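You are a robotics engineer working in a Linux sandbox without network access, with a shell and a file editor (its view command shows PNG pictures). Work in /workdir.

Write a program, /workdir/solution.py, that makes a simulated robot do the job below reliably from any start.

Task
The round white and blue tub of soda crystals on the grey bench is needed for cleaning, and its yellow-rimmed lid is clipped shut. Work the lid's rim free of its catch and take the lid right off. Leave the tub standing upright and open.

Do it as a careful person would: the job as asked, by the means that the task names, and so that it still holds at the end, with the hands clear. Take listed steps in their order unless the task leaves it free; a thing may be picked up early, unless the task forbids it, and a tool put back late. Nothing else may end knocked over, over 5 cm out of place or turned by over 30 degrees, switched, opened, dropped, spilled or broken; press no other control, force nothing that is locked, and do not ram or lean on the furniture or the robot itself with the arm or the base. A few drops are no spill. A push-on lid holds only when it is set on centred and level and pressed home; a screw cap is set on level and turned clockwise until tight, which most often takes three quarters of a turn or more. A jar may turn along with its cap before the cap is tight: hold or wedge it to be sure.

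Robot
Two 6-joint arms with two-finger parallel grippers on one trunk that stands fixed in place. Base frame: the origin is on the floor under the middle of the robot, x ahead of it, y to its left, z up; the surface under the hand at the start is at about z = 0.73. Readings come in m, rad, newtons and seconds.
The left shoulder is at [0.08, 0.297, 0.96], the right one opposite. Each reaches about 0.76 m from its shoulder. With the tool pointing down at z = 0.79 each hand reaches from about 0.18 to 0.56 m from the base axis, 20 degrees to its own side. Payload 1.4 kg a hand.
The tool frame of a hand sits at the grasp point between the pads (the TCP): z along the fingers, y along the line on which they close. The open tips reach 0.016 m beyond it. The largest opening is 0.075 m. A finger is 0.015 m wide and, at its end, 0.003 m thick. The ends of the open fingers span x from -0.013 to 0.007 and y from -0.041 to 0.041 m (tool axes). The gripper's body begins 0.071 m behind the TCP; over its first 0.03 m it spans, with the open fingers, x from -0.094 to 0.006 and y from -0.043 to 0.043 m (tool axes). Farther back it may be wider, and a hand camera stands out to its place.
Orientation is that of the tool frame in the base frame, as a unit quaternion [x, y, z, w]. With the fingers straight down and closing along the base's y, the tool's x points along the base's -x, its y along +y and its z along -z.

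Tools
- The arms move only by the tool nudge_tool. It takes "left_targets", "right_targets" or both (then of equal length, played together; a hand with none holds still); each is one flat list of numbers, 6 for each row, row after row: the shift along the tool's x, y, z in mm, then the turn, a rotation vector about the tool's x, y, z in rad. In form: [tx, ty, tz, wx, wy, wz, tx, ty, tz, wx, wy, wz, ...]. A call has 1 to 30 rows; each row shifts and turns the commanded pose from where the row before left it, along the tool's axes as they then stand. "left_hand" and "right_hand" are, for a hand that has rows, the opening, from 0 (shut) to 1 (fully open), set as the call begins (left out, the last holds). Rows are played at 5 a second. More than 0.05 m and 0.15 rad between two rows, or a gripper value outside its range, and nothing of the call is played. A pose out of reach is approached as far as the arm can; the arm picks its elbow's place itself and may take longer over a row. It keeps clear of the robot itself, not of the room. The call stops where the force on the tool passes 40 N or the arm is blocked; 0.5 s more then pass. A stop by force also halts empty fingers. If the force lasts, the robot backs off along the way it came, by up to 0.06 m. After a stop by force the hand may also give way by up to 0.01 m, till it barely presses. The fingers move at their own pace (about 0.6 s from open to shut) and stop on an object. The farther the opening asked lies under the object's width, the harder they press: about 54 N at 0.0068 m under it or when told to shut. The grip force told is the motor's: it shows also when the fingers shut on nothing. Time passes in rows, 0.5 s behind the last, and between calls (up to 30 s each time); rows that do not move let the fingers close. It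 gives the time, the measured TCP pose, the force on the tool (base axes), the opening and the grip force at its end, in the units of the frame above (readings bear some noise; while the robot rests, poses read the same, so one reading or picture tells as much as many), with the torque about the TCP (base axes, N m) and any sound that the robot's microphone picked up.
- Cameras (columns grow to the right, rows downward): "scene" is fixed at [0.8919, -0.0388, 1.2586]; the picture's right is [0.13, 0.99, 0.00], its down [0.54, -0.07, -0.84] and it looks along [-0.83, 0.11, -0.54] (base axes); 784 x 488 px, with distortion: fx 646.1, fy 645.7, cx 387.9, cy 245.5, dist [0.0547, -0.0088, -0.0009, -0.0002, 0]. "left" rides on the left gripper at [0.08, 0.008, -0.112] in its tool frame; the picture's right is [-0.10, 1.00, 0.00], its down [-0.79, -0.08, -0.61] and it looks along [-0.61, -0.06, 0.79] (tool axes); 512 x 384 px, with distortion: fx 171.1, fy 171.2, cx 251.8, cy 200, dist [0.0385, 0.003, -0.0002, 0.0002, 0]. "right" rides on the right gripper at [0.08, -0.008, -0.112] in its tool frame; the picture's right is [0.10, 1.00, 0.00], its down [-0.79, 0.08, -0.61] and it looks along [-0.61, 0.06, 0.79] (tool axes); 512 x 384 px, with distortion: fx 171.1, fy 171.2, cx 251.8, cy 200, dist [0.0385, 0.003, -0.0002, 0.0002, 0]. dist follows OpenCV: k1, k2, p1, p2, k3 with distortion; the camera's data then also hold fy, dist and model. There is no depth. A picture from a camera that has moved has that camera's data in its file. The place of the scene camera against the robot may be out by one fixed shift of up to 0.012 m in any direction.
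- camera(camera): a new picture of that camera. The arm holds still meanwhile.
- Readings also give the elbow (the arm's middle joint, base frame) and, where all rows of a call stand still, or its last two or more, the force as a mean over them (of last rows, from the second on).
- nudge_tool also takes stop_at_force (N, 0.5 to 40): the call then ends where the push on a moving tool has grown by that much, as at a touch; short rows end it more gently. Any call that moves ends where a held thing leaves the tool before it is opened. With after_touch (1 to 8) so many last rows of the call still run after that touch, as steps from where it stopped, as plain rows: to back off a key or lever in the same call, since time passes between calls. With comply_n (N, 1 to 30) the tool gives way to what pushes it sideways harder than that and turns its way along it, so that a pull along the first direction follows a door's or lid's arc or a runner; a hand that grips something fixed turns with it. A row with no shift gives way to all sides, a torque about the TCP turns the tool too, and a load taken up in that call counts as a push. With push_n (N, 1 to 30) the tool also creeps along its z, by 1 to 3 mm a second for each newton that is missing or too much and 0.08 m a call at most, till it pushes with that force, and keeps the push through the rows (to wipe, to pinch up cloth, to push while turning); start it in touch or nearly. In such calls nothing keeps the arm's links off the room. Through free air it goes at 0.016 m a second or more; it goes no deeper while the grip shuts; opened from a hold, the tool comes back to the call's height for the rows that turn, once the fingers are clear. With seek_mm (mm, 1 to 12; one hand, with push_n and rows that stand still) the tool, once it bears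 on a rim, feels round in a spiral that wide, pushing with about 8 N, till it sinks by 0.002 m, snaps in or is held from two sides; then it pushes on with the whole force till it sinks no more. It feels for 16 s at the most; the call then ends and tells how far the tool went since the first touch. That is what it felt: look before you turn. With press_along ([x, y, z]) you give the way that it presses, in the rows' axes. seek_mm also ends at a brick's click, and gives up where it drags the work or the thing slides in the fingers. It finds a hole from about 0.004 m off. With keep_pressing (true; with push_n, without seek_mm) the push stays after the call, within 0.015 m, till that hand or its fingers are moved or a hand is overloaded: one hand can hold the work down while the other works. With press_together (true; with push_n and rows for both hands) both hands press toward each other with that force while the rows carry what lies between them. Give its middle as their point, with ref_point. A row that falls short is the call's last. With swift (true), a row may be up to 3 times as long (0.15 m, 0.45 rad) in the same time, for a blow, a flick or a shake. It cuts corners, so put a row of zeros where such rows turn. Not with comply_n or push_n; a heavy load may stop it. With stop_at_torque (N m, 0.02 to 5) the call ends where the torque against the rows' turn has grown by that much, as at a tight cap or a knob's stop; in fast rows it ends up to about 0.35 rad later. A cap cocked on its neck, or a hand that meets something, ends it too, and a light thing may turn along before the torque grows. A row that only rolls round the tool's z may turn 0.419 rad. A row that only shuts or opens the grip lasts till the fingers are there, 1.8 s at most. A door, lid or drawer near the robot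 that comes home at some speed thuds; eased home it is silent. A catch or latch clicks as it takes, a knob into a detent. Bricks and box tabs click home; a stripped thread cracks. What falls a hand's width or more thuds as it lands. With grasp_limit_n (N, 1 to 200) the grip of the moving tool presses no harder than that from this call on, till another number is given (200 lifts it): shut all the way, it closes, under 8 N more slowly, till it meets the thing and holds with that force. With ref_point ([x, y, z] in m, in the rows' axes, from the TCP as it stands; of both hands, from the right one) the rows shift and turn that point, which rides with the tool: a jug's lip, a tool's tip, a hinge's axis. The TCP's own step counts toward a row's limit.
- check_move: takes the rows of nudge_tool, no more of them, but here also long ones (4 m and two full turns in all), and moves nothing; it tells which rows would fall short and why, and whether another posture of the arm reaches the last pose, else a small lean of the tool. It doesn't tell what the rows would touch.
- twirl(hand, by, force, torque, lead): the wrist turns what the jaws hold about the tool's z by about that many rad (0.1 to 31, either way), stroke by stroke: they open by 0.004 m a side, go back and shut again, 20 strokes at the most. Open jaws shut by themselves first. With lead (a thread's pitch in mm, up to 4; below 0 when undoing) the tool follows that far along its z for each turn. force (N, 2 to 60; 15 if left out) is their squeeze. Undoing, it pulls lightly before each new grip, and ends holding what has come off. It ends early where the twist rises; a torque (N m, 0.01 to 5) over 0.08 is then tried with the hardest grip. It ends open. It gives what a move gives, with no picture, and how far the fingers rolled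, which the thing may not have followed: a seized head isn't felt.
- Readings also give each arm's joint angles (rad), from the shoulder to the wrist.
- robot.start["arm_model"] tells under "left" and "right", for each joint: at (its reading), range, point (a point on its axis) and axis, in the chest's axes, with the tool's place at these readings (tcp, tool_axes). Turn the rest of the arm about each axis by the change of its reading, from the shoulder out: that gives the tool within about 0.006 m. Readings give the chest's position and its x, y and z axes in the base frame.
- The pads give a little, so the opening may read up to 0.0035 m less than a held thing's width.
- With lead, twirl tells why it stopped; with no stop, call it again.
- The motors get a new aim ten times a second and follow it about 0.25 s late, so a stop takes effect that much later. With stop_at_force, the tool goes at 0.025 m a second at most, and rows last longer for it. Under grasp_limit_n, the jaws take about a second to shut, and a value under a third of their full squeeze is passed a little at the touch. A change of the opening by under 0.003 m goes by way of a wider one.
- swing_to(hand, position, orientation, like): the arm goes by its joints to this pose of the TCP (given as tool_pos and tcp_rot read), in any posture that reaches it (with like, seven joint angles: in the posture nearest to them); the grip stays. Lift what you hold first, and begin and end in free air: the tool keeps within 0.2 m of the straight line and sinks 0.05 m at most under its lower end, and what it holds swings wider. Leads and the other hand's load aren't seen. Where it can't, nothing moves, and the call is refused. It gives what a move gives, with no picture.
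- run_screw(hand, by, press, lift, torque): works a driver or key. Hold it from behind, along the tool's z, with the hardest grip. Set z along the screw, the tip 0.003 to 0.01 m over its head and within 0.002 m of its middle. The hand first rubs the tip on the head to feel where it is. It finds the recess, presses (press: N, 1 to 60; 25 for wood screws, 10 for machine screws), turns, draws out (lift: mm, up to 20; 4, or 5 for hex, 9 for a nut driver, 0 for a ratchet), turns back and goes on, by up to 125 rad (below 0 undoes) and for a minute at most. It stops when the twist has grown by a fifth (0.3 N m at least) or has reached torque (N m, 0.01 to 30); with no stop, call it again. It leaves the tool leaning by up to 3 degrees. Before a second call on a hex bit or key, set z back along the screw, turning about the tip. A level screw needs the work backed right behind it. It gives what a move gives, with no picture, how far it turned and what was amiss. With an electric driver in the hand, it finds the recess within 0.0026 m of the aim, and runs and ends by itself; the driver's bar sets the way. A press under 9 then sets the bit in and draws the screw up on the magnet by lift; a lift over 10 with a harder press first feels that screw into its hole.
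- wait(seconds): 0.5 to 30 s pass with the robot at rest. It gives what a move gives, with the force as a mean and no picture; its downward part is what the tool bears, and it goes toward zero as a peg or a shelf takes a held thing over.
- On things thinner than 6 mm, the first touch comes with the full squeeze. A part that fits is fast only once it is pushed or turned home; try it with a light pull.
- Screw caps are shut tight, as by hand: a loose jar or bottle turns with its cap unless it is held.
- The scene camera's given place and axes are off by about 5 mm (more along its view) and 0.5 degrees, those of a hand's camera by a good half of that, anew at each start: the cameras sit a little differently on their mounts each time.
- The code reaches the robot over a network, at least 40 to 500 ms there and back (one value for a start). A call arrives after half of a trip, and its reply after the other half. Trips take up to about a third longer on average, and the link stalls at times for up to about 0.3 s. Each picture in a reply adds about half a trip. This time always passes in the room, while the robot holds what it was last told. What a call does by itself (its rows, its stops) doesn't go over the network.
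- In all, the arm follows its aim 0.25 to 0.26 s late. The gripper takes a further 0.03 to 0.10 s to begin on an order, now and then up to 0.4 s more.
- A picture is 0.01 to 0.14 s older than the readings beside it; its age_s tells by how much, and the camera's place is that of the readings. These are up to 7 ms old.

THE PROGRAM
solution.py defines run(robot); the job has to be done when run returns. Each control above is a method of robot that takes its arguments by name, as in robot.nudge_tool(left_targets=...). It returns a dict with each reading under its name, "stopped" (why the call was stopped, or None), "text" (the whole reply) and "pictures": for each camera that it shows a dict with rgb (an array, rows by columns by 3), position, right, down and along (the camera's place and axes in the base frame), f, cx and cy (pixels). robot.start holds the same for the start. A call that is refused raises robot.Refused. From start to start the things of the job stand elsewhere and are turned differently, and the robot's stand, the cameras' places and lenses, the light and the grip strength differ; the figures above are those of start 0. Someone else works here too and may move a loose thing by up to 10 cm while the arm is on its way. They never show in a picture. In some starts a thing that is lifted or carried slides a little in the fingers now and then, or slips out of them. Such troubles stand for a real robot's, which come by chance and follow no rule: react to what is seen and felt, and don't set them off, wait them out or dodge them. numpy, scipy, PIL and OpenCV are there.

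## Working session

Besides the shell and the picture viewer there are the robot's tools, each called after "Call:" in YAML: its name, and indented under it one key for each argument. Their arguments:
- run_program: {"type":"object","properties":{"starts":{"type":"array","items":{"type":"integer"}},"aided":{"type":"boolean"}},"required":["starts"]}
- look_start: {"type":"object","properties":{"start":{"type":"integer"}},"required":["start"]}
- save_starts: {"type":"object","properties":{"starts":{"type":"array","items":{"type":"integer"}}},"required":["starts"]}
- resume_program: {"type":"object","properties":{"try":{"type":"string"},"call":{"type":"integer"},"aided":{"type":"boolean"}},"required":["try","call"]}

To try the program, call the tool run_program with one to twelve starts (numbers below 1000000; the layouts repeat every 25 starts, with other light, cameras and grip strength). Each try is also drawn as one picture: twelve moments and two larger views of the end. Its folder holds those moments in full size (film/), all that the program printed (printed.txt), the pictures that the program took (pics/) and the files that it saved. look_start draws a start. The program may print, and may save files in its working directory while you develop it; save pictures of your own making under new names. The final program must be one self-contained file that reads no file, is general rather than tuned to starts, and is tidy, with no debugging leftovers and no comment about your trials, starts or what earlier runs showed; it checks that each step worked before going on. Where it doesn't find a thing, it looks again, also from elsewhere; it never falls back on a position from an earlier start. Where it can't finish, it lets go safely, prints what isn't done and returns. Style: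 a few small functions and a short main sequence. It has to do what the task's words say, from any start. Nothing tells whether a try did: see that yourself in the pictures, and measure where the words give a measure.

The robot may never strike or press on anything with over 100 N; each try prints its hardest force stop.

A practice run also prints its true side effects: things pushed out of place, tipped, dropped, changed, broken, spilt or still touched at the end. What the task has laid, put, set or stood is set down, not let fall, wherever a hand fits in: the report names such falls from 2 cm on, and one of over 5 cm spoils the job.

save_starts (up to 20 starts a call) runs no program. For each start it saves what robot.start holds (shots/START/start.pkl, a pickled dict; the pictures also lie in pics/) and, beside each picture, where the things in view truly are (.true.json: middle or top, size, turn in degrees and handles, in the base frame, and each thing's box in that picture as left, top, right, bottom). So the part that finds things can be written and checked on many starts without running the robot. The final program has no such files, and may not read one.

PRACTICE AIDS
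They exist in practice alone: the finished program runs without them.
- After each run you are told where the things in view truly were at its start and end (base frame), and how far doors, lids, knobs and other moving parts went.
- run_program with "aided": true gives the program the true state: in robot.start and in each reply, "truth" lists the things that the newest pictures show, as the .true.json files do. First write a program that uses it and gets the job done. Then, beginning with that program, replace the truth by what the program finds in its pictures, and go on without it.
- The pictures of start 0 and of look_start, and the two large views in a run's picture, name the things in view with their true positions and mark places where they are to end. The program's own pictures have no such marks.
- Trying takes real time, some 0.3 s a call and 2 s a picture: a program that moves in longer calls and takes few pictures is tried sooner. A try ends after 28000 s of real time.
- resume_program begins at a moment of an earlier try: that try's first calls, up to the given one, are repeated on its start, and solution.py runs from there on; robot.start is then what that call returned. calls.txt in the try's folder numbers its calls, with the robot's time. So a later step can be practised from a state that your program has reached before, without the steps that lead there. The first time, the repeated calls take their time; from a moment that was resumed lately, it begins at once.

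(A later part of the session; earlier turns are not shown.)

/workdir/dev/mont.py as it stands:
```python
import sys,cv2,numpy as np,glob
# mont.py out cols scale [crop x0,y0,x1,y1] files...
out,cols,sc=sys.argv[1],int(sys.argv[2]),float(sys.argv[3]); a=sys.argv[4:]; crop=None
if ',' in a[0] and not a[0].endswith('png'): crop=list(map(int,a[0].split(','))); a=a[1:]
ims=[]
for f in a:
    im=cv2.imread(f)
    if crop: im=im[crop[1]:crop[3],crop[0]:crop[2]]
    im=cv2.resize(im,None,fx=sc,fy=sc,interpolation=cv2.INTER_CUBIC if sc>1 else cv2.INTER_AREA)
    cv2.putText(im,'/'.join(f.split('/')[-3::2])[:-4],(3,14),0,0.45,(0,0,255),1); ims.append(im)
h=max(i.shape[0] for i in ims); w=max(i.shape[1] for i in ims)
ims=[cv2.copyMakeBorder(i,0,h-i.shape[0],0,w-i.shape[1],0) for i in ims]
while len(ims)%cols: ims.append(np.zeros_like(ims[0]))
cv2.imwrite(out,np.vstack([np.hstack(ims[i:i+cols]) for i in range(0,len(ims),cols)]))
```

Call:
run_program:
  starts: [712,713,714,715,716,717,718,719,720,721,722,723]

```text
start 712: the program ran to its end; ended at 92 s after 58 calls; force stops 0; side effects: none; picture: runs/056_start712/film.png
truly, at the start (base frame, m): soda crystals tub middle [0.702, 0.1, 0.784], turned -65.0 degrees; aluminium blank middle [0.529, -0.333, 0.771], turned -135.0 degrees; aluminium blank middle [0.589, -0.273, 0.771], turned -135.0 degrees; lid middle [0.702, 0.1, 0.836], turned -65.0 degrees; light switch middle [0.476, -0.412, 0.782], turned to 60.0 degrees (shut 0.0, open 60.0); blank rack middle [0.577, -0.321, 0.741], turned -135.0 degrees; aluminium blank middle [0.625, -0.309, 0.771], turned -135.0 degrees; vice switch middle [0.427, -0.462, 0.782], turned to 0.0 degrees (shut 0.0, open 60.0)
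truly, at the end (base frame, m): soda crystals tub middle [0.708, 0.095, 0.784], turned -66.0 degrees; program switch middle [0.374, -0.515, 0.782], turned to 0.0 degrees (shut 0.0, open 60.0); vice switch middle [0.427, -0.462, 0.782], turned to 0.0 degrees (shut 0.0, open 60.0); table button middle [0.323, -0.567, 0.775], slid to -0.0 (shut 0.0, open 0.004); light switch middle [0.476, -0.412, 0.782], turned to 60.0 degrees (shut 0.0, open 60.0); reset button middle [0.292, -0.598, 0.775], slid to -0.0 (shut 0.0, open 0.004); main switch middle [0.526, -0.467, 0.795], turned to 90.0 degrees (shut 0.0, open 90.0); lid middle [0.579, -0.027, 0.735], turned -52.0 degrees; stop button middle [0.26, -0.63, 0.775], slid to -0.0 (shut 0.0, open 0.004); aluminium blank middle [0.529, -0.333, 0.771], turned -135.0 degrees; start button middle [0.228, -0.662, 0.775], slid to -0.0 (shut 0.0, open 0.004); emergency stop middle [0.281, -0.708, 0.807], slid to 0.0 (shut 0.0, open 0.008); blank rack middle [0.577, -0.321, 0.741], turned -135.0 degrees; aluminium blank middle [0.589, -0.273, 0.771], turned -135.0 degrees; aluminium blank middle [0.625, -0.309, 0.771], turned -135.0 degrees
truly, parts that move: light switch turns from 0 (shut) to 60 (open) degrees: 60 at the start, 60 to 60 on the way, 60 at the end; vice switch turns from 0 (shut) to 60 (open) degrees: 0 at the start, 0 to 0 on the way, 0 at the end; main switch turns from 0 (shut) to 90 (open) degrees: 90 at the start, 90 to 90 on the way, 90 at the end; program switch turns from 0 (shut) to 60 (open) degrees: 0 at the start, 0 to 0 on the way, 0 at the end; table button slides from 0 (shut) to 4 (open) mm: -0 at the start, -0 to -0 on the way, -0 at the end; reset button slides from 0 (shut) to 4 (open) mm: -0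 at the start, -0 to -0 on the way, -0 at the end; stop button slides from 0 (shut) to 4 (open) mm: -0 at the start, -0 to -0 on the way, -0 at the end; start button slides from 0 (shut) to 4 (open) mm: -0 at the start, -0 to -0 on the way, -0 at the end
The tub stands open; its lid lies on the bench.

start 713: the program ran to its end; ended at 104 s after 60 calls; force stops 0; side effects: none; picture: runs/056_start713/film.png
truly, at the start (base frame, m): soda crystals tub middle [0.643, 0.126, 0.784], turned 69.0 degrees; lid middle [0.643, 0.126, 0.836], turned 69.0 degrees; light switch middle [0.405, -0.412, 0.782], turned to 60.0 degrees (shut 0.0, open 60.0); aluminium blank middle [0.551, -0.343, 0.771], turned -135.0 degrees; aluminium blank middle [0.611, -0.282, 0.771], turned -135.0 degrees; vice switch middle [0.356, -0.462, 0.782], turned to 0.0 degrees (shut 0.0, open 60.0); blank rack middle [0.599, -0.33, 0.741], turned -135.0 degrees; aluminium blank middle [0.647, -0.318, 0.771], turned -135.0 degrees; main switch middle [0.455, -0.467, 0.795], turned to 90.0 degrees (shut 0.0, open 90.0)
truly, at the end (base frame, m): soda crystals tub middle [0.646, 0.123, 0.784], turned 69.0 degrees; vice switch middle [0.356, -0.462, 0.782], turned to 0.0 degrees (shut 0.0, open 60.0); light switch middle [0.405, -0.412, 0.782], turned to 60.0 degrees (shut 0.0, open 60.0); program switch middle [0.303, -0.515, 0.782], turned to 0.0 degrees (shut 0.0, open 60.0); main switch middle [0.455, -0.467, 0.795], turned to 90.0 degrees (shut 0.0, open 90.0); table button middle [0.253, -0.567, 0.775], slid to -0.0 (shut 0.0, open 0.004); lid middle [0.539, -0.01, 0.735], turned 82.0 degrees; reset button middle [0.221, -0.598, 0.775], slid to -0.0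 (shut 0.0, open 0.004); aluminium blank middle [0.551, -0.343, 0.771], turned -135.0 degrees; stop button middle [0.189, -0.63, 0.775], slid to -0.0 (shut 0.0, open 0.004); start button middle [0.157, -0.662, 0.775], slid to -0.0 (shut 0.0, open 0.004); emergency stop middle [0.211, -0.708, 0.807], slid to 0.0 (shut 0.0, open 0.008); blank rack middle [0.599, -0.33, 0.741], turned -135.0 degrees; aluminium blank middle [0.611, -0.282, 0.771], turned -135.0 degrees; aluminium blank middle [0.647, -0.318, 0.771], turned -135.0 degrees
truly, parts that move: light switch turns from 0 (shut) to 60 (open) degrees: 60 at the start, 60 to 60 on the way, 60 at the end; vice switch turns from 0 (shut) to 60 (open) degrees: 0 at the start, 0 to 0 on the way, 0 at the end; main switch turns from 0 (shut) to 90 (open) degrees: 90 at the start, 90 to 90 on the way, 90 at the end; program switch turns from 0 (shut) to 60 (open) degrees: 0 at the start, 0 to 0 on the way, 0 at the end; table button slides from 0 (shut) to 4 (open) mm: -0 at the start, -0 to -0 on the way, -0 at the end; reset button slides from 0 (shut) to 4 (open) mm: -0 at the start, -0 to -0 on the way, -0 at the end; emergency stop slides from 0 (shut) to 8 (open) mm: 0 at the start, 0 to 0 on the way, 0 at the end; stop button slides from 0 (shut) to 4 (open) mm: -0 at the start, -0 to -0 on the way, -0 at the end
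The tub stands open; its lid lies on the bench.

start 714: the program ran to its end; ended at 94 s after 58 calls; force stops 0; side effects: none; picture: runs/056_start714/film.png
truly, at the start (base frame, m): soda crystals tub middle [0.635, 0.003, 0.784], turned -124.0 degrees; light switch middle [0.405, -0.412, 0.782], turned to 60.0 degrees (shut 0.0, open 60.0); aluminium blank middle [0.538, -0.33, 0.771], turned -135.0 degrees; aluminium blank middle [0.599, -0.27, 0.771], turned -135.0 degrees; vice switch middle [0.356, -0.462, 0.782], turned to 0.0 degrees (shut 0.0, open 60.0); main switch middle [0.455, -0.467, 0.795], turned to 90.0 degrees (shut 0.0, open 90.0); blank rack middle [0.586, -0.317, 0.741], turned -135.0 degrees; aluminium blank middle [0.634, -0.305, 0.771], turned -135.0 degrees; lid middle [0.635, 0.003, 0.836], turned -124.0 degrees; program switch middle [0.303, -0.515, 0.782], turned to 0.0 degrees (shut 0.0, open 60.0); table button middle [0.253, -0.567, 0.775], slid to -0.0 (shut 0.0, open 0.004)
truly, at the end (base frame, m): soda crystals tub middle [0.639, -0.002, 0.784], turned -125.0 degrees; vice switch middle [0.356, -0.462, 0.782], turned to 0.0 degrees (shut 0.0, open 60.0); light switch middle [0.405, -0.412, 0.782], turned to 60.0 degrees (shut 0.0, open 60.0); program switch middle [0.303, -0.515, 0.782], turned to 0.0 degrees (shut 0.0, open 60.0); main switch middle [0.455, -0.467, 0.795], turned to 90.0 degrees (shut 0.0, open 90.0); table button middle [0.253, -0.567, 0.775], slid to -0.0 (shut 0.0, open 0.004); lid middle [0.483, -0.091, 0.735], turned -109.0 degrees; reset button middle [0.221, -0.598, 0.775], slid to -0.0 (shut 0.0, open 0.004); aluminium blank middle [0.538, -0.33, 0.771], turned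 -135.0 degrees; stop button middle [0.189, -0.63, 0.775], slid to -0.0 (shut 0.0, open 0.004); emergency stop middle [0.211, -0.708, 0.807], slid to 0.0 (shut 0.0, open 0.008); start button middle [0.157, -0.662, 0.775], slid to -0.0 (shut 0.0, open 0.004); blank rack middle [0.586, -0.317, 0.741], turned -135.0 degrees; aluminium blank middle [0.599, -0.27, 0.771], turned -135.0 degrees; aluminium blank middle [0.634, -0.305, 0.771], turned -135.0 degrees
truly, parts that move: light switch turns from 0 (shut) to 60 (open) degrees: 60 at the start, 60 to 60 on the way, 60 at the end; vice switch turns from 0 (shut) to 60 (open) degrees: 0 at the start, 0 to 0 on the way, 0 at the end; main switch turns from 0 (shut) to 90 (open) degrees: 90 at the start, 90 to 90 on the way, 90 at the end; program switch turns from 0 (shut) to 60 (open) degrees: 0 at the start, 0 to 0 on the way, 0 at the end; table button slides from 0 (shut) to 4 (open) mm: -0 at the start, -0 to -0 on the way, -0 at the end; reset button slides from 0 (shut) to 4 (open) mm: -0 at the start, -0 to -0 on the way, -0 at the end; stop button slides from 0 (shut) to 4 (open) mm: -0 at the start, -0 to -0 on the way, -0 at the end; emergency stop slides from 0 (shut) to 8 (open) mm: 0 at the start, 0 to 0 on the way, 0 at the end
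The tub stands open; its lid lies on the bench.

start 715: the program ran to its end; ended at 90 s after 58 calls; force stops 0; side effects: none; picture: runs/056_start715/film.png
truly, at the start (base frame, m): soda crystals tub middle [0.523, 0.088, 0.784], turned -148.0 degrees; lid middle [0.523, 0.088, 0.836], turned -148.0 degrees; aluminium blank middle [0.495, -0.297, 0.771], turned -135.0 degrees; aluminium blank middle [0.555, -0.237, 0.771], turned -135.0 degrees; light switch middle [0.441, -0.377, 0.782], turned to 60.0 degrees (shut 0.0, open 60.0); blank rack middle [0.542, -0.285, 0.741], turned -135.0 degrees
truly, at the end (base frame, m): soda crystals tub middle [0.524, 0.085, 0.784], turned -150.0 degrees; program switch middle [0.338, -0.48, 0.782], turned to 0.0 degrees (shut 0.0, open 60.0); vice switch middle [0.391, -0.426, 0.782], turned to 0.0 degrees (shut 0.0, open 60.0); table button middle [0.288, -0.531, 0.775], slid to -0.0 (shut 0.0, open 0.004); light switch middle [0.441, -0.377, 0.782], turned to 60.0 degrees (shut 0.0, open 60.0); main switch middle [0.491, -0.431, 0.795], turned to 90.0 degrees (shut 0.0, open 90.0); reset button middle [0.256, -0.563, 0.775], slid to -0.0 (shut 0.0, open 0.004); lid middle [0.454, -0.083, 0.735], turned -119.0 degrees; stop button middle [0.225, -0.595, 0.775], slid to -0.0 (shut 0.0, open 0.004); aluminium blank middle [0.495, -0.297, 0.771], turned -135.0 degrees; emergency stop middle [0.246, -0.673, 0.807], slid to 0.0 (shut 0.0, open 0.008); start button middle [0.193, -0.627, 0.775], slid to -0.0 (shut 0.0, open 0.004); blank rack middle [0.542, -0.285, 0.741], turned -135.0 degrees; aluminium blank middle [0.555, -0.237, 0.771], turned -135.0 degrees; aluminium blank middle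 [0.59, -0.272, 0.771], turned -135.0 degrees
truly, parts that move: light switch turns from 0 (shut) to 60 (open) degrees: 60 at the start, 60 to 60 on the way, 60 at the end; program switch turns from 0 (shut) to 60 (open) degrees: 0 at the start, 0 to 0 on the way, 0 at the end; vice switch turns from 0 (shut) to 60 (open) degrees: 0 at the start, 0 to 0 on the way, 0 at the end; main switch turns from 0 (shut) to 90 (open) degrees: 90 at the start, 90 to 90 on the way, 90 at the end; table button slides from 0 (shut) to 4 (open) mm: -0 at the start, -0 to -0 on the way, -0 at the end; reset button slides from 0 (shut) to 4 (open) mm: -0 at the start, -0 to -0 on the way, -0 at the end; stop button slides from 0 (shut) to 4 (open) mm: -0 at the start, -0 to -0 on the way, -0 at the end; emergency stop slides from 0 (shut) to 8 (open) mm: 0 at the start, 0 to 0 on the way, 0 at the end
The tub stands open; its lid lies on the bench.

start 716: the program ran to its end; ended at 89 s after 58 calls; force stops 0; side effects: none; picture: runs/056_start716/film.png
truly, at the start (base frame, m): soda crystals tub middle [0.496, 0.03, 0.784], turned -169.0 degrees; light switch middle [0.37, -0.448, 0.782], turned to 60.0 degrees (shut 0.0, open 60.0); lid middle [0.496, 0.03, 0.836], turned -169.0 degrees; vice switch middle [0.32, -0.497, 0.782], turned to 0.0 degrees (shut 0.0, open 60.0); aluminium blank middle [0.495, -0.297, 0.771], turned -135.0 degrees; main switch middle [0.42, -0.502, 0.795], turned to 90.0 degrees (shut 0.0, open 90.0); program switch middle [0.267, -0.55, 0.782], turned to 0.0 degrees (shut 0.0, open 60.0); aluminium blank middle [0.555, -0.237, 0.771], turned -135.0 degrees; blank rack middle [0.542, -0.285, 0.741], turned -135.0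 degrees; aluminium blank middle [0.59, -0.273, 0.771], turned -135.0 degrees; table button middle [0.217, -0.602, 0.775], slid to -0.0 (shut 0.0, open 0.004)
truly, at the end (base frame, m): soda crystals tub middle [0.497, 0.028, 0.784], turned -169.0 degrees; light switch middle [0.37, -0.448, 0.782], turned to 60.0 degrees (shut 0.0, open 60.0); vice switch middle [0.32, -0.497, 0.782], turned to 0.0 degrees (shut 0.0, open 60.0); main switch middle [0.42, -0.502, 0.795], turned to 90.0 degrees (shut 0.0, open 90.0); program switch middle [0.267, -0.55, 0.782], turned to 0.0 degrees (shut 0.0, open 60.0); lid middle [0.425, -0.155, 0.735], turned -140.0 degrees; table button middle [0.217, -0.602, 0.775], slid to -0.0 (shut 0.0, open 0.004); aluminium blank middle [0.495, -0.297, 0.771], turned -135.0 degrees; reset button middle [0.186, -0.634, 0.775], slid to -0.0 (shut 0.0, open 0.004); blank rack middle [0.542, -0.285, 0.741], turned -135.0 degrees; stop button middle [0.154, -0.666, 0.775], slid to -0.0 (shut 0.0, open 0.004); aluminium blank middle [0.555, -0.237, 0.771], turned -135.0 degrees; aluminium blank middle [0.59, -0.273, 0.771], turned -135.0 degrees; emergency stop middle [0.175, -0.744, 0.807], slid to 0.0 (shut 0.0, open 0.008); start button middle [0.122, -0.697, 0.775], slid to -0.0 (shut 0.0, open 0.004)
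truly, parts that move: light switch turns from 0 (shut) to 60 (open) degrees: 60 at the start, 60 to 60 on the way, 60 at the end; vice switch turns from 0 (shut) to 60 (open) degrees: 0 at the start, 0 to 0 on the way, 0 at the end; main switch turns from 0 (shut) to 90 (open) degrees: 90 at the start, 90 to 90 on the way, 90 at the end; program switch turns from 0 (shut) to 60 (open) degrees: 0 at the start, 0 to 0 on the way, 0 at the end; table button slides from 0 (shut) to 4 (open) mm: -0 at the start, -0 to -0 on the way, -0 at the end; reset button slides from 0 (shut) to 4 (open) mm: -0 at the start, -0 to -0 on the way, -0 at the end; stop button slides from 0 (shut) to 4 (open) mm: -0 at the start, -0 to -0 on the way, -0 at the end; emergency stop slides from 0 (shut) to 8 (open) mm: 0 at the start, 0 to 0 on the way, 0 at the end
The tub stands open; its lid lies on the bench.

start 717: the program ran to its end; ended at 101 s after 59 calls; force stops 0; side effects: none; picture: runs/056_start717/film.png
truly, at the start (base frame, m): soda crystals tub middle [0.569, 0.019, 0.784], turned 170.0 degrees; light switch middle [0.37, -0.448, 0.782], turned to 60.0 degrees (shut 0.0, open 60.0); aluminium blank middle [0.519, -0.381, 0.771], turned -135.0 degrees; main switch middle [0.42, -0.502, 0.795], turned to 90.0 degrees (shut 0.0, open 90.0); aluminium blank middle [0.579, -0.321, 0.771], turned -135.0 degrees; vice switch middle [0.32, -0.497, 0.782], turned to 0.0 degrees (shut 0.0, open 60.0); blank rack middle [0.567, -0.369, 0.741], turned -135.0 degrees; lid middle [0.569, 0.019, 0.836], turned 170.0 degrees; aluminium blank middle [0.615, -0.357, 0.771], turned -135.0 degrees; milled heart middle [0.736, -0.201, 0.743], turned -138.0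 degrees; parts tray middle [0.737, -0.199, 0.739], turned -134.0 degrees
truly, at the end (base frame, m): soda crystals tub middle [0.574, 0.012, 0.784], turned 168.0 degrees; light switch middle [0.37, -0.448, 0.782], turned to 60.0 degrees (shut 0.0, open 60.0); vice switch middle [0.32, -0.497, 0.782], turned to 0.0 degrees (shut 0.0, open 60.0); main switch middle [0.42, -0.502, 0.795], turned to 90.0 degrees (shut 0.0, open 90.0); program switch middle [0.267, -0.55, 0.782], turned to 0.0 degrees (shut 0.0, open 60.0); lid middle [0.44, -0.092, 0.735], turned -177.0 degrees; table button middle [0.217, -0.602, 0.775], slid to -0.0 (shut 0.0, open 0.004); aluminium blank middle [0.519, -0.381, 0.771], turned -135.0 degrees; reset button middle [0.186, -0.634, 0.775], slid to -0.0 (shut 0.0, open 0.004); aluminium blank middle [0.579, -0.321, 0.771], turned -135.0 degrees; blank rack middle [0.567, -0.369, 0.741], turned -135.0 degrees; stop button middle [0.154, -0.666, 0.775], slid to -0.0 (shut 0.0, open 0.004); aluminium blank middle [0.615, -0.357, 0.771], turned -135.0 degrees; emergency stop middle [0.175, -0.744, 0.807], slid to 0.0 (shut 0.0, open 0.008); start button middle [0.122, -0.697, 0.775], slid to -0.0 (shut 0.0, open 0.004)
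truly, parts that move: light switch turns from 0 (shut) to 60 (open) degrees: 60 at the start, 60 to 60 on the way, 60 at the end; main switch turns from 0 (shut) to 90 (open) degrees: 90 at the start, 90 to 90 on the way, 90 at the end; vice switch turns from 0 (shut) to 60 (open) degrees: 0 at the start, 0 to 0 on the way, 0 at the end; program switch turns from 0 (shut) to 60 (open) degrees: 0 at the start, 0 to 0 on the way, 0 at the end; table button slides from 0 (shut) to 4 (open) mm: -0 at the start, -0 to -0 on the way, -0 at the end; reset button slides from 0 (shut) to 4 (open) mm: -0 at the start, -0 to -0 on the way, -0 at the end; stop button slides from 0 (shut) to 4 (open) mm: -0 at the start, -0 to -0 on the way, -0 at the end; emergency stop slides from 0 (shut) to 8 (open) mm: 0 at the start, 0 to 0 on the way, 0 at the end
The tub stands open; its lid lies on the bench.

start 718: the program ran to its end; ended at 96 s after 58 calls; force stops 0; side effects: none; picture: runs/056_start718/film.png
truly, at the start (base frame, m): soda crystals tub middle [0.581, -0.02, 0.784], turned 60.0 degrees; lid middle [0.581, -0.02, 0.836], turned 60.0 degrees; aluminium blank middle [0.502, -0.289, 0.771], turned -135.0 degrees; light switch middle [0.441, -0.377, 0.782], turned to 60.0 degrees (shut 0.0, open 60.0); aluminium blank middle [0.563, -0.229, 0.771], turned -135.0 degrees; vice switch middle [0.391, -0.426, 0.782], turned to 0.0 degrees (shut 0.0, open 60.0); blank rack middle [0.55, -0.277, 0.741], turned -135.0 degrees; aluminium blank middle [0.598, -0.265, 0.771], turned -135.0 degrees; main switch middle [0.491, -0.431, 0.795], turned to 90.0 degrees (shut 0.0, open 90.0); program switch middle [0.338, -0.48, 0.782], turned to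 0.0 degrees (shut 0.0, open 60.0)
truly, at the end (base frame, m): soda crystals tub middle [0.581, -0.022, 0.784], turned 60.0 degrees; program switch middle [0.338, -0.48, 0.782], turned to 0.0 degrees (shut 0.0, open 60.0); vice switch middle [0.391, -0.426, 0.782], turned to 0.0 degrees (shut 0.0, open 60.0); table button middle [0.288, -0.531, 0.775], slid to -0.0 (shut 0.0, open 0.004); light switch middle [0.441, -0.377, 0.782], turned to 60.0 degrees (shut 0.0, open 60.0); reset button middle [0.256, -0.563, 0.775], slid to -0.0 (shut 0.0, open 0.004); main switch middle [0.491, -0.431, 0.795], turned to 90.0 degrees (shut 0.0, open 90.0); stop button middle [0.225, -0.595, 0.775], slid to -0.0 (shut 0.0, open 0.004); lid middle [0.645, 0.131, 0.735], turned 105.0 degrees; aluminium blank middle [0.502, -0.289, 0.771], turned -135.0 degrees; emergency stop middle [0.246, -0.673, 0.807], slid to 0.0 (shut 0.0, open 0.008); start button middle [0.193, -0.627, 0.775], slid to -0.0 (shut 0.0, open 0.004); blank rack middle [0.55, -0.277, 0.741], turned -135.0 degrees; aluminium blank middle [0.563, -0.229, 0.771], turned -135.0 degrees; aluminium blank middle [0.598, -0.265, 0.771], turned -135.0 degrees
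truly, parts that move: light switch turns from 0 (shut) to 60 (open) degrees: 60 at the start, 60 to 60 on the way, 60 at the end; vice switch turns from 0 (shut) to 60 (open) degrees: 0 at the start, 0 to 0 on the way, 0 at the end; main switch turns from 0 (shut) to 90 (open) degrees: 90 at the start, 90 to 90 on the way, 90 at the end; program switch turns from 0 (shut) to 60 (open) degrees: 0 at the start, 0 to 0 on the way, 0 at the end; table button slides from 0 (shut) to 4 (open) mm: -0 at the start, -0 to -0 on the way, -0 at the end; reset button slides from 0 (shut) to 4 (open) mm: -0 at the start, -0 to -0 on the way, -0 at the end; stop button slides from 0 (shut) to 4 (open) mm: -0 at the start, -0 to -0 on the way, -0 at the end; emergency stop slides from 0 (shut) to 8 (open) mm: 0 at the start, 0 to 0 on the way, 0 at the end
The tub stands open; its lid lies on the bench.

start 719: the program ran to its end; ended at 98 s after 65 calls; force stops 0; side effects: none; picture: runs/056_start719/film.png
truly, at the start (base frame, m): soda crystals tub middle [0.555, 0.12, 0.784], turned -126.0 degrees; aluminium blank middle [0.449, -0.191, 0.771], turned -135.0 degrees; aluminium blank middle [0.389, -0.251, 0.771], turned -135.0 degrees; lid middle [0.555, 0.12, 0.836], turned -126.0 degrees; blank rack middle [0.437, -0.239, 0.741], turned -135.0 degrees; aluminium blank middle [0.485, -0.227, 0.771], turned -135.0 degrees; milled heart middle [0.606, -0.071, 0.743], turned -138.0 degrees; parts tray middle [0.607, -0.069, 0.739], turned -134.0 degrees; light switch middle [0.335, -0.412, 0.782], turned to 60.0 degrees (shut 0.0, open 60.0); milled heart middle [0.653, -0.024, 0.743], turned -131.0 degrees
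truly, at the end (base frame, m): soda crystals tub middle [0.56, 0.111, 0.784], turned -127.0 degrees; light switch middle [0.335, -0.412, 0.782], turned to 60.0 degrees (shut 0.0, open 60.0); vice switch middle [0.285, -0.462, 0.782], turned to 0.0 degrees (shut 0.0, open 60.0); main switch middle [0.385, -0.467, 0.795], turned to 90.0 degrees (shut 0.0, open 90.0); program switch middle [0.232, -0.515, 0.782], turned to 0.0 degrees (shut 0.0, open 60.0); aluminium blank middle [0.389, -0.251, 0.771], turned -135.0 degrees; table button middle [0.182, -0.567, 0.775], slid to -0.0 (shut 0.0, open 0.004); blank rack middle [0.437, -0.239, 0.741], turned -135.0 degrees; reset button middle [0.15, -0.598, 0.775], slid to -0.0 (shut 0.0, open 0.004); aluminium blank middle [0.485, -0.227, 0.771], turned -135.0 degrees; aluminium blank middle [0.449, -0.191, 0.771], turned -135.0 degrees; lid middle [0.716, 0.276, 0.735], turned -69.0 degrees; milled heart middle [0.653, -0.024, 0.743], turned -131.0 degrees; stop button middle [0.118, -0.63, 0.775], slid to -0.0 (shut 0.0, open 0.004); milled heart middle [0.606, -0.071, 0.743], turned -138.0 degrees; parts tray middle [0.607, -0.069, 0.739], turned -134.0 degrees
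truly, parts that move: light switch turns from 0 (shut) to 60 (open) degrees: 60 at the start, 60 to 60 on the way, 60 at the end; main switch turns from 0 (shut) to 90 (open) degrees: 90 at the start, 90 to 90 on the way, 90 at the end; vice switch turns from 0 (shut) to 60 (open) degrees: 0 at the start, 0 to 0 on the way, 0 at the end; program switch turns from 0 (shut) to 60 (open) degrees: 0 at the start, 0 to 0 on the way, 0 at the end; table button slides from 0 (shut) to 4 (open) mm: -0 at the start, -0 to -0 on the way, -0 at the end; reset button slides from 0 (shut) to 4 (open) mm: -0 at the start, -0 to -0 on the way, -0 at the end; stop button slides from 0 (shut) to 4 (open) mm: -0 at the start, -0 to -0 on the way, -0 at the end
The tub stands open; its lid lies on the bench.

start 720: the program ran to its end; ended at 104 s after 59 calls; force stops 0; side effects: none; picture: runs/056_start720/film.png
truly, at the start (base frame, m): soda crystals tub middle [0.692, 0.061, 0.784], turned 116.0 degrees; light switch middle [0.441, -0.377, 0.782], turned to 60.0 degrees (shut 0.0, open 60.0); vice switch middle [0.391, -0.426, 0.782], turned to 0.0 degrees (shut 0.0, open 60.0); lid middle [0.692, 0.061, 0.836], turned 116.0 degrees
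truly, at the end (base frame, m): soda crystals tub middle [0.693, 0.059, 0.784], turned 117.0 degrees; program switch middle [0.338, -0.48, 0.782], turned to 0.0 degrees (shut 0.0, open 60.0); vice switch middle [0.391, -0.426, 0.782], turned to 0.0 degrees (shut 0.0, open 60.0); light switch middle [0.441, -0.377, 0.782], turned to 60.0 degrees (shut 0.0, open 60.0); table button middle [0.288, -0.531, 0.775], slid to -0.0 (shut 0.0, open 0.004); main switch middle [0.491, -0.431, 0.795], turned to 90.0 degrees (shut 0.0, open 90.0); reset button middle [0.256, -0.563, 0.775], slid to -0.0 (shut 0.0, open 0.004); lid middle [0.526, -0.015, 0.735], turned 134.0 degrees; stop button middle [0.225, -0.595, 0.775], slid to -0.0 (shut 0.0, open 0.004); start button middle [0.193, -0.627, 0.775], slid to -0.0 (shut 0.0, open 0.004); emergency stop middle [0.246, -0.673, 0.807], slid to 0.0 (shut 0.0, open 0.008); aluminium blank middle [0.618, -0.339, 0.771], turned -135.0 degrees
truly, parts that move: light switch turns from 0 (shut) to 60 (open) degrees: 60 at the start, 60 to 60 on the way, 60 at the end; vice switch turns from 0 (shut) to 60 (open) degrees: 0 at the start, 0 to 0 on the way, 0 at the end; program switch turns from 0 (shut) to 60 (open) degrees: 0 at the start, 0 to 0 on the way, 0 at the end; table button slides from 0 (shut) to 4 (open) mm: -0 at the start, -0 to -0 on the way, -0 at the end; main switch turns from 0 (shut) to 90 (open) degrees: 90 at the start, 90 to 90 on the way, 90 at the end; reset button slides from 0 (shut) to 4 (open) mm: -0 at the start, -0 to -0 on the way, -0 at the end; stop button slides from 0 (shut) to 4 (open) mm: -0 at the start, -0 to -0 on the way, -0 at the end; emergency stop slides from 0 (shut) to 8 (open) mm: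 0 at the start, 0 to 0 on the way, 0 at the end
The tub stands open; its lid lies on the bench.

start 721: the program ran to its end; ended at 98 s after 58 calls; force stops 0; side effects: none; picture: runs/056_start721/film.png
truly, at the start (base frame, m): soda crystals tub middle [0.611, 0.083, 0.784], turned -122.0 degrees; light switch middle [0.37, -0.448, 0.782], turned to 60.0 degrees (shut 0.0, open 60.0); aluminium blank middle [0.516, -0.378, 0.771], turned -135.0 degrees; main switch middle [0.42, -0.502, 0.795], turned to 90.0 degrees (shut 0.0, open 90.0); aluminium blank middle [0.576, -0.318, 0.771], turned -135.0 degrees; vice switch middle [0.32, -0.497, 0.782], turned to 0.0 degrees (shut 0.0, open 60.0); blank rack middle [0.564, -0.366, 0.741], turned -135.0 degrees; aluminium blank middle [0.611, -0.353, 0.771], turned -135.0 degrees; lid middle [0.611, 0.083, 0.836], turned -122.0 degrees; table button middle [0.217, -0.602, 0.775], slid to -0.0 (shut 0.0, open 0.004); milled heart middle [0.733, -0.198, 0.743], turned -138.0 degrees; parts tray middle [0.733, -0.196, 0.739], turned -134.0 degrees
truly, at the end (base frame, m): soda crystals tub middle [0.616, 0.077, 0.784], turned -124.0 degrees; light switch middle [0.37, -0.448, 0.782], turned to 60.0 degrees (shut 0.0, open 60.0); vice switch middle [0.32, -0.497, 0.782], turned to 0.0 degrees (shut 0.0, open 60.0); main switch middle [0.42, -0.502, 0.795], turned to 90.0 degrees (shut 0.0, open 90.0); program switch middle [0.267, -0.55, 0.782], turned to 0.0 degrees (shut 0.0, open 60.0); lid middle [0.494, -0.047, 0.735], turned -109.0 degrees; table button middle [0.217, -0.602, 0.775], slid to -0.0 (shut 0.0, open 0.004); aluminium blank middle [0.516, -0.378, 0.771], turned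 -135.0 degrees; reset button middle [0.186, -0.634, 0.775], slid to -0.0 (shut 0.0, open 0.004); aluminium blank middle [0.576, -0.318, 0.771], turned -135.0 degrees; blank rack middle [0.564, -0.366, 0.741], turned -135.0 degrees; stop button middle [0.154, -0.666, 0.775], slid to -0.0 (shut 0.0, open 0.004); aluminium blank middle [0.611, -0.353, 0.771], turned -135.0 degrees; emergency stop middle [0.175, -0.744, 0.807], slid to 0.0 (shut 0.0, open 0.008); start button middle [0.122, -0.697, 0.775], slid to -0.0 (shut 0.0, open 0.004)
truly, parts that move: light switch turns from 0 (shut) to 60 (open) degrees: 60 at the start, 60 to 60 on the way, 60 at the end; main switch turns from 0 (shut) to 90 (open) degrees: 90 at the start, 90 to 90 on the way, 90 at the end; vice switch turns from 0 (shut) to 60 (open) degrees: 0 at the start, 0 to 0 on the way, 0 at the end; table button slides from 0 (shut) to 4 (open) mm: -0 at the start, -0 to -0 on the way, -0 at the end; program switch turns from 0 (shut) to 60 (open) degrees: 0 at the start, 0 to 0 on the way, 0 at the end; reset button slides from 0 (shut) to 4 (open) mm: -0 at the start, -0 to -0 on the way, -0 at the end; stop button slides from 0 (shut) to 4 (open) mm: -0 at the start, -0 to -0 on the way, -0 at the end; emergency stop slides from 0 (shut) to 8 (open) mm: 0 at the start, 0 to 0 on the way, 0 at the end
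The tub stands open; its lid lies on the bench.

start 722: the program ran to its end; ended at 94 s after 77 calls; force stops 0; side effects: none; picture: runs/056_start722/film.png
truly, at the start (base frame, m): soda crystals tub middle [0.404, 0.008, 0.784], turned -58.0 degrees; lid middle [0.404, 0.008, 0.836], turned -58.0 degrees; aluminium blank middle [0.574, -0.168, 0.771], turned -90.0 degrees; aluminium blank middle [0.574, -0.253, 0.771], turned -90.0 degrees; light switch middle [0.478, -0.405, 0.782], turned to 60.0 degrees (shut 0.0, open 60.0); blank rack middle [0.599, -0.21, 0.741], turned -90.0 degrees; aluminium blank middle [0.624, -0.168, 0.771], turned -90.0 degrees; main switch middle [0.552, -0.408, 0.795], turned to 90.0 degrees (shut 0.0, open 90.0); milled heart middle [0.6, 0.094, 0.743], turned -86.0 degrees; vice switch middle [0.478, -0.475, 0.782], turned to 0.0 degrees (shut 0.0, open 60.0); milled heart middle [0.6, 0.028, 0.743], turned -93.0 degrees; parts tray middle [0.599, 0.03, 0.739], turned -89.0 degrees; chip brush middle [0.579, 0.3, 0.738], turned -86.0 degrees; program switch middle [0.478, -0.55, 0.782], turned to 0.0 degrees (shut 0.0, open 60.0)
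truly, at the end (base frame, m): soda crystals tub middle [0.403, 0.0, 0.784], turned -61.0 degrees; light switch middle [0.478, -0.405, 0.782], turned to 60.0 degrees (shut 0.0, open 60.0); vice switch middle [0.478, -0.475, 0.782], turned to 0.0 degrees (shut 0.0, open 60.0); lid middle [0.356, -0.246, 0.735], turned -42.0 degrees; program switch middle [0.478, -0.55, 0.782], turned to 0.0 degrees (shut 0.0, open 60.0); main switch middle [0.552, -0.408, 0.795], turned to 90.0 degrees (shut 0.0, open 90.0); table button middle [0.479, -0.622, 0.775], slid to -0.0 (shut 0.0, open 0.004); aluminium blank middle [0.574, -0.168, 0.771], turned -90.0 degrees; aluminium blank middle [0.574, -0.253, 0.771], turned -90.0 degrees; reset button middle [0.479, -0.667, 0.775], slid to -0.0 (shut 0.0, open 0.004); stop button middle [0.479, -0.712, 0.775], slid to -0.0 (shut 0.0, open 0.004); aluminium blank middle [0.624, -0.168, 0.771], turned -90.0 degrees; blank rack middle [0.599, -0.21, 0.741], turned -90.0 degrees; milled heart middle [0.6, 0.028, 0.743], turned -93.0 degrees; parts tray middle [0.599, 0.03, 0.739], turned -89.0 degrees
truly, parts that move: light switch turns from 0 (shut) to 60 (open) degrees: 60 at the start, 60 to 60 on the way, 60 at the end; main switch turns from 0 (shut) to 90 (open) degrees: 90 at the start, 90 to 90 on the way, 90 at the end; vice switch turns from 0 (shut) to 60 (open) degrees: 0 at the start, 0 to 0 on the way, 0 at the end; program switch turns from 0 (shut) to 60 (open) degrees: 0 at the start, 0 to 0 on the way, 0 at the end; table button slides from 0 (shut) to 4 (open) mm: -0 at the start, -0 to -0 on the way, -0 at the end; reset button slides from 0 (shut) to 4 (open) mm: -0 at the start, -0 to -0 on the way, -0 at the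 end; stop button slides from 0 (shut) to 4 (open) mm: -0 at the start, -0 to -0 on the way, -0 at the end
The tub stands open; its lid lies on the bench.

start 723: the program ran to its end; ended at 90 s after 58 calls; force stops 0; side effects: none; picture: runs/056_start723/film.png
truly, at the start (base frame, m): soda crystals tub middle [0.553, 0.067, 0.784], turned 38.0 degrees; aluminium blank middle [0.456, -0.265, 0.771], turned -135.0 degrees; aluminium blank middle [0.396, -0.326, 0.771], turned -135.0 degrees; lid middle [0.553, 0.067, 0.836], turned 38.0 degrees; aluminium blank middle [0.491, -0.301, 0.771], turned -135.0 degrees; blank rack middle [0.443, -0.313, 0.741], turned -135.0 degrees; light switch middle [0.335, -0.412, 0.782], turned to 60.0 degrees (shut 0.0, open 60.0); milled heart middle [0.613, -0.145, 0.743], turned -138.0 degrees; parts tray middle [0.613, -0.143, 0.739], turned -134.0 degrees; vice switch middle [0.285, -0.462, 0.782], turned to 0.0 degrees (shut 0.0, open 60.0); main switch middle [0.385, -0.467, 0.795], turned to 90.0 degrees (shut 0.0, open 90.0); milled heart middle [0.659, -0.099, 0.743], turned -131.0 degrees
truly, at the end (base frame, m): soda crystals tub middle [0.548, 0.06, 0.784], turned 33.0 degrees; light switch middle [0.335, -0.412, 0.782], turned to 60.0 degrees (shut 0.0, open 60.0); vice switch middle [0.285, -0.462, 0.782], turned to 0.0 degrees (shut 0.0, open 60.0); main switch middle [0.385, -0.467, 0.795], turned to 90.0 degrees (shut 0.0, open 90.0); aluminium blank middle [0.396, -0.326, 0.771], turned -135.0 degrees; program switch middle [0.232, -0.515, 0.782], turned to 0.0 degrees (shut 0.0, open 60.0); aluminium blank middle [0.456, -0.265, 0.771], turned -135.0 degrees; blank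 rack middle [0.443, -0.313, 0.741], turned -135.0 degrees; table button middle [0.182, -0.567, 0.775], slid to -0.0 (shut 0.0, open 0.004); aluminium blank middle [0.491, -0.301, 0.771], turned -135.0 degrees; lid middle [0.648, 0.229, 0.735], turned 94.0 degrees; reset button middle [0.15, -0.598, 0.775], slid to -0.0 (shut 0.0, open 0.004); stop button middle [0.118, -0.63, 0.775], slid to -0.0 (shut 0.0, open 0.004); emergency stop middle [0.14, -0.708, 0.807], slid to 0.0 (shut 0.0, open 0.008); chip brush middle [0.79, 0.062, 0.738], turned -131.0 degrees; milled heart middle [0.659, -0.099, 0.743], turned -131.0 degrees
truly, parts that move: light switch turns from 0 (shut) to 60 (open) degrees: 60 at the start, 60 to 60 on the way, 60 at the end; vice switch turns from 0 (shut) to 60 (open) degrees: 0 at the start, 0 to 0 on the way, 0 at the end; main switch turns from 0 (shut) to 90 (open) degrees: 90 at the start, 90 to 90 on the way, 90 at the end; program switch turns from 0 (shut) to 60 (open) degrees: 0 at the start, 0 to 0 on the way, 0 at the end; table button slides from 0 (shut) to 4 (open) mm: -0 at the start, -0 to -0 on the way, -0 at the end; reset button slides from 0 (shut) to 4 (open) mm: -0 at the start, -0 to -0 on the way, -0 at the end; stop button slides from 0 (shut) to 4 (open) mm: -0 at the start, -0 to -0 on the way, -0 at the end; emergency stop slides from 0 (shut) to 8 (open) mm: 0 at the start, 0 to 0 on the way, 0 at the end
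The tub stands open; its lid lies on the bench.
```

```bash
cd /workdir && python3 dev/mont.py /tmp/m.png 4 0.5 $(for r in runs/056_*; do ls $r/film/*.* | tail -1; done); for r in runs/056_*; do echo "$r: $(cat $r/printed.txt | tr '\n' '|')"; done; echo; cat runs/056_start722/calls.txt | cut -c1-150; echo; cat runs/056_start719/calls.txt | cut -c1-110 | tail -40
```

```text
runs/056_start712: The tub stands open; its lid lies on the bench.|
runs/056_start713: The tub stands open; its lid lies on the bench.|
runs/056_start714: The tub stands open; its lid lies on the bench.|
runs/056_start715: The tub stands open; its lid lies on the bench.|
runs/056_start716: The tub stands open; its lid lies on the bench.|
runs/056_start717: The tub stands open; its lid lies on the bench.|
runs/056_start718: The tub stands open; its lid lies on the bench.|
runs/056_start719: The tub stands open; its lid lies on the bench.|
runs/056_start720: The tub stands open; its lid lies on the bench.|
runs/056_start721: The tub stands open; its lid lies on the bench.|
runs/056_start722: The tub stands open; its lid lies on the bench.|
runs/056_start723: The tub stands open; its lid lies on the bench.|

1 1.4 s nudge_tool
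2 3.8 s nudge_tool
3 4.0 s camera
4 8.2 s nudge_tool
5 8.4 s camera
6 10.4 s nudge_tool
7 10.5 s camera
8 12.5 s nudge_tool
9 12.6 s camera
10 17.1 s nudge_tool
11 17.2 s camera
12 19.0 s nudge_tool
13 19.1 s camera
14 21.2 s nudge_tool
15 21.3 s camera
16 21.9 s camera
17 22.5 s camera
18 24.3 s nudge_tool
19 25.7 s nudge_tool
20 28.3 s nudge_tool
21 29.7 s nudge_tool
22 31.0 s nudge_tool
23 33.6 s nudge_tool
24 35.0 s nudge_tool
25 36.5 s nudge_tool
26 38.0 s nudge_tool
27 39.4 s nudge_tool
28 42.5 s nudge_tool
29 46.7 s nudge_tool
30 46.8 s camera
31 47.2 s check_move
32 47.3 s check_move
33 47.5 s check_move
34 47.6 s check_move
35 47.7 s check_move
36 47.9 s check_move
37 48.0 s check_move
38 48.1 s check_move
39 48.3 s check_move
40 48.4 s check_move
41 48.6 s check_move
42 48.7 s check_move
43 48.9 s check_move
44 49.0 s check_move
45 49.1 s check_move
46 49.3 s check_move
47 49.4 s check_move
48 49.5 s check_move
49 49.6 s check_move
50 49.8 s check_move
51 49.9 s check_move
52 53.7 s nudge_tool
53 53.9 s camera
54 55.5 s nudge_tool
55 55.6 s camera
56 57.7 s nudge_tool
57 57.8 s camera
58 59.7 s nudge_tool
59 61.1 s nudge_tool
60 63.1 s nudge_tool
61 65.0 s nudge_tool
62 66.8 s nudge_tool
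63 68.2 s nudge_tool
64 70.0 s nudge_tool
65 71.4 s nudge_tool
66 74.3 s nudge_tool
67 77.7 s nudge_tool
68 79.5 s nudge_tool
69 81.4 s nudge_tool
70 82.8 s nudge_tool
71 84.0 s nudge_tool
72 86.2 s nudge_tool
73 88.1 s nudge_tool
74 91.5 s nudge_tool
75 91.6 s camera
76 93.7 s nudge_tool
77 93.8 s camera

26 40.1 s nudge_tool
27 41.5 s nudge_tool
28 45.6 s nudge_tool
29 49.6 s nudge_tool
30 49.7 s camera
31 50.1 s check_move
32 50.3 s check_move
33 50.4 s check_move
34 51.9 s nudge_tool
35 52.0 s camera
36 53.7 s nudge_tool
37 53.8 s camera
38 54.0 s check_move
39 54.1 s check_move
40 58.5 s nudge_tool
41 58.6 s camera
42 60.3 s nudge_tool
43 60.4 s camera
44 62.7 s nudge_tool
45 63.0 s camera
46 64.9 s nudge_tool
47 66.3 s nudge_tool
48 68.0 s nudge_tool
49 69.8 s nudge_tool
50 71.5 s nudge_tool
51 73.3 s nudge_tool
52 75.0 s nudge_tool
53 76.4 s nudge_tool
54 79.2 s nudge_tool
55 81.9 s nudge_tool
56 83.7 s nudge_tool
57 85.3 s nudge_tool
58 86.8 s nudge_tool
59 88.0 s nudge_tool
60 90.3 s nudge_tool
61 92.3 s nudge_tool
62 96.3 s nudge_tool
63 96.5 s camera
64 98.0 s nudge_tool
65 98.1 s camera
```

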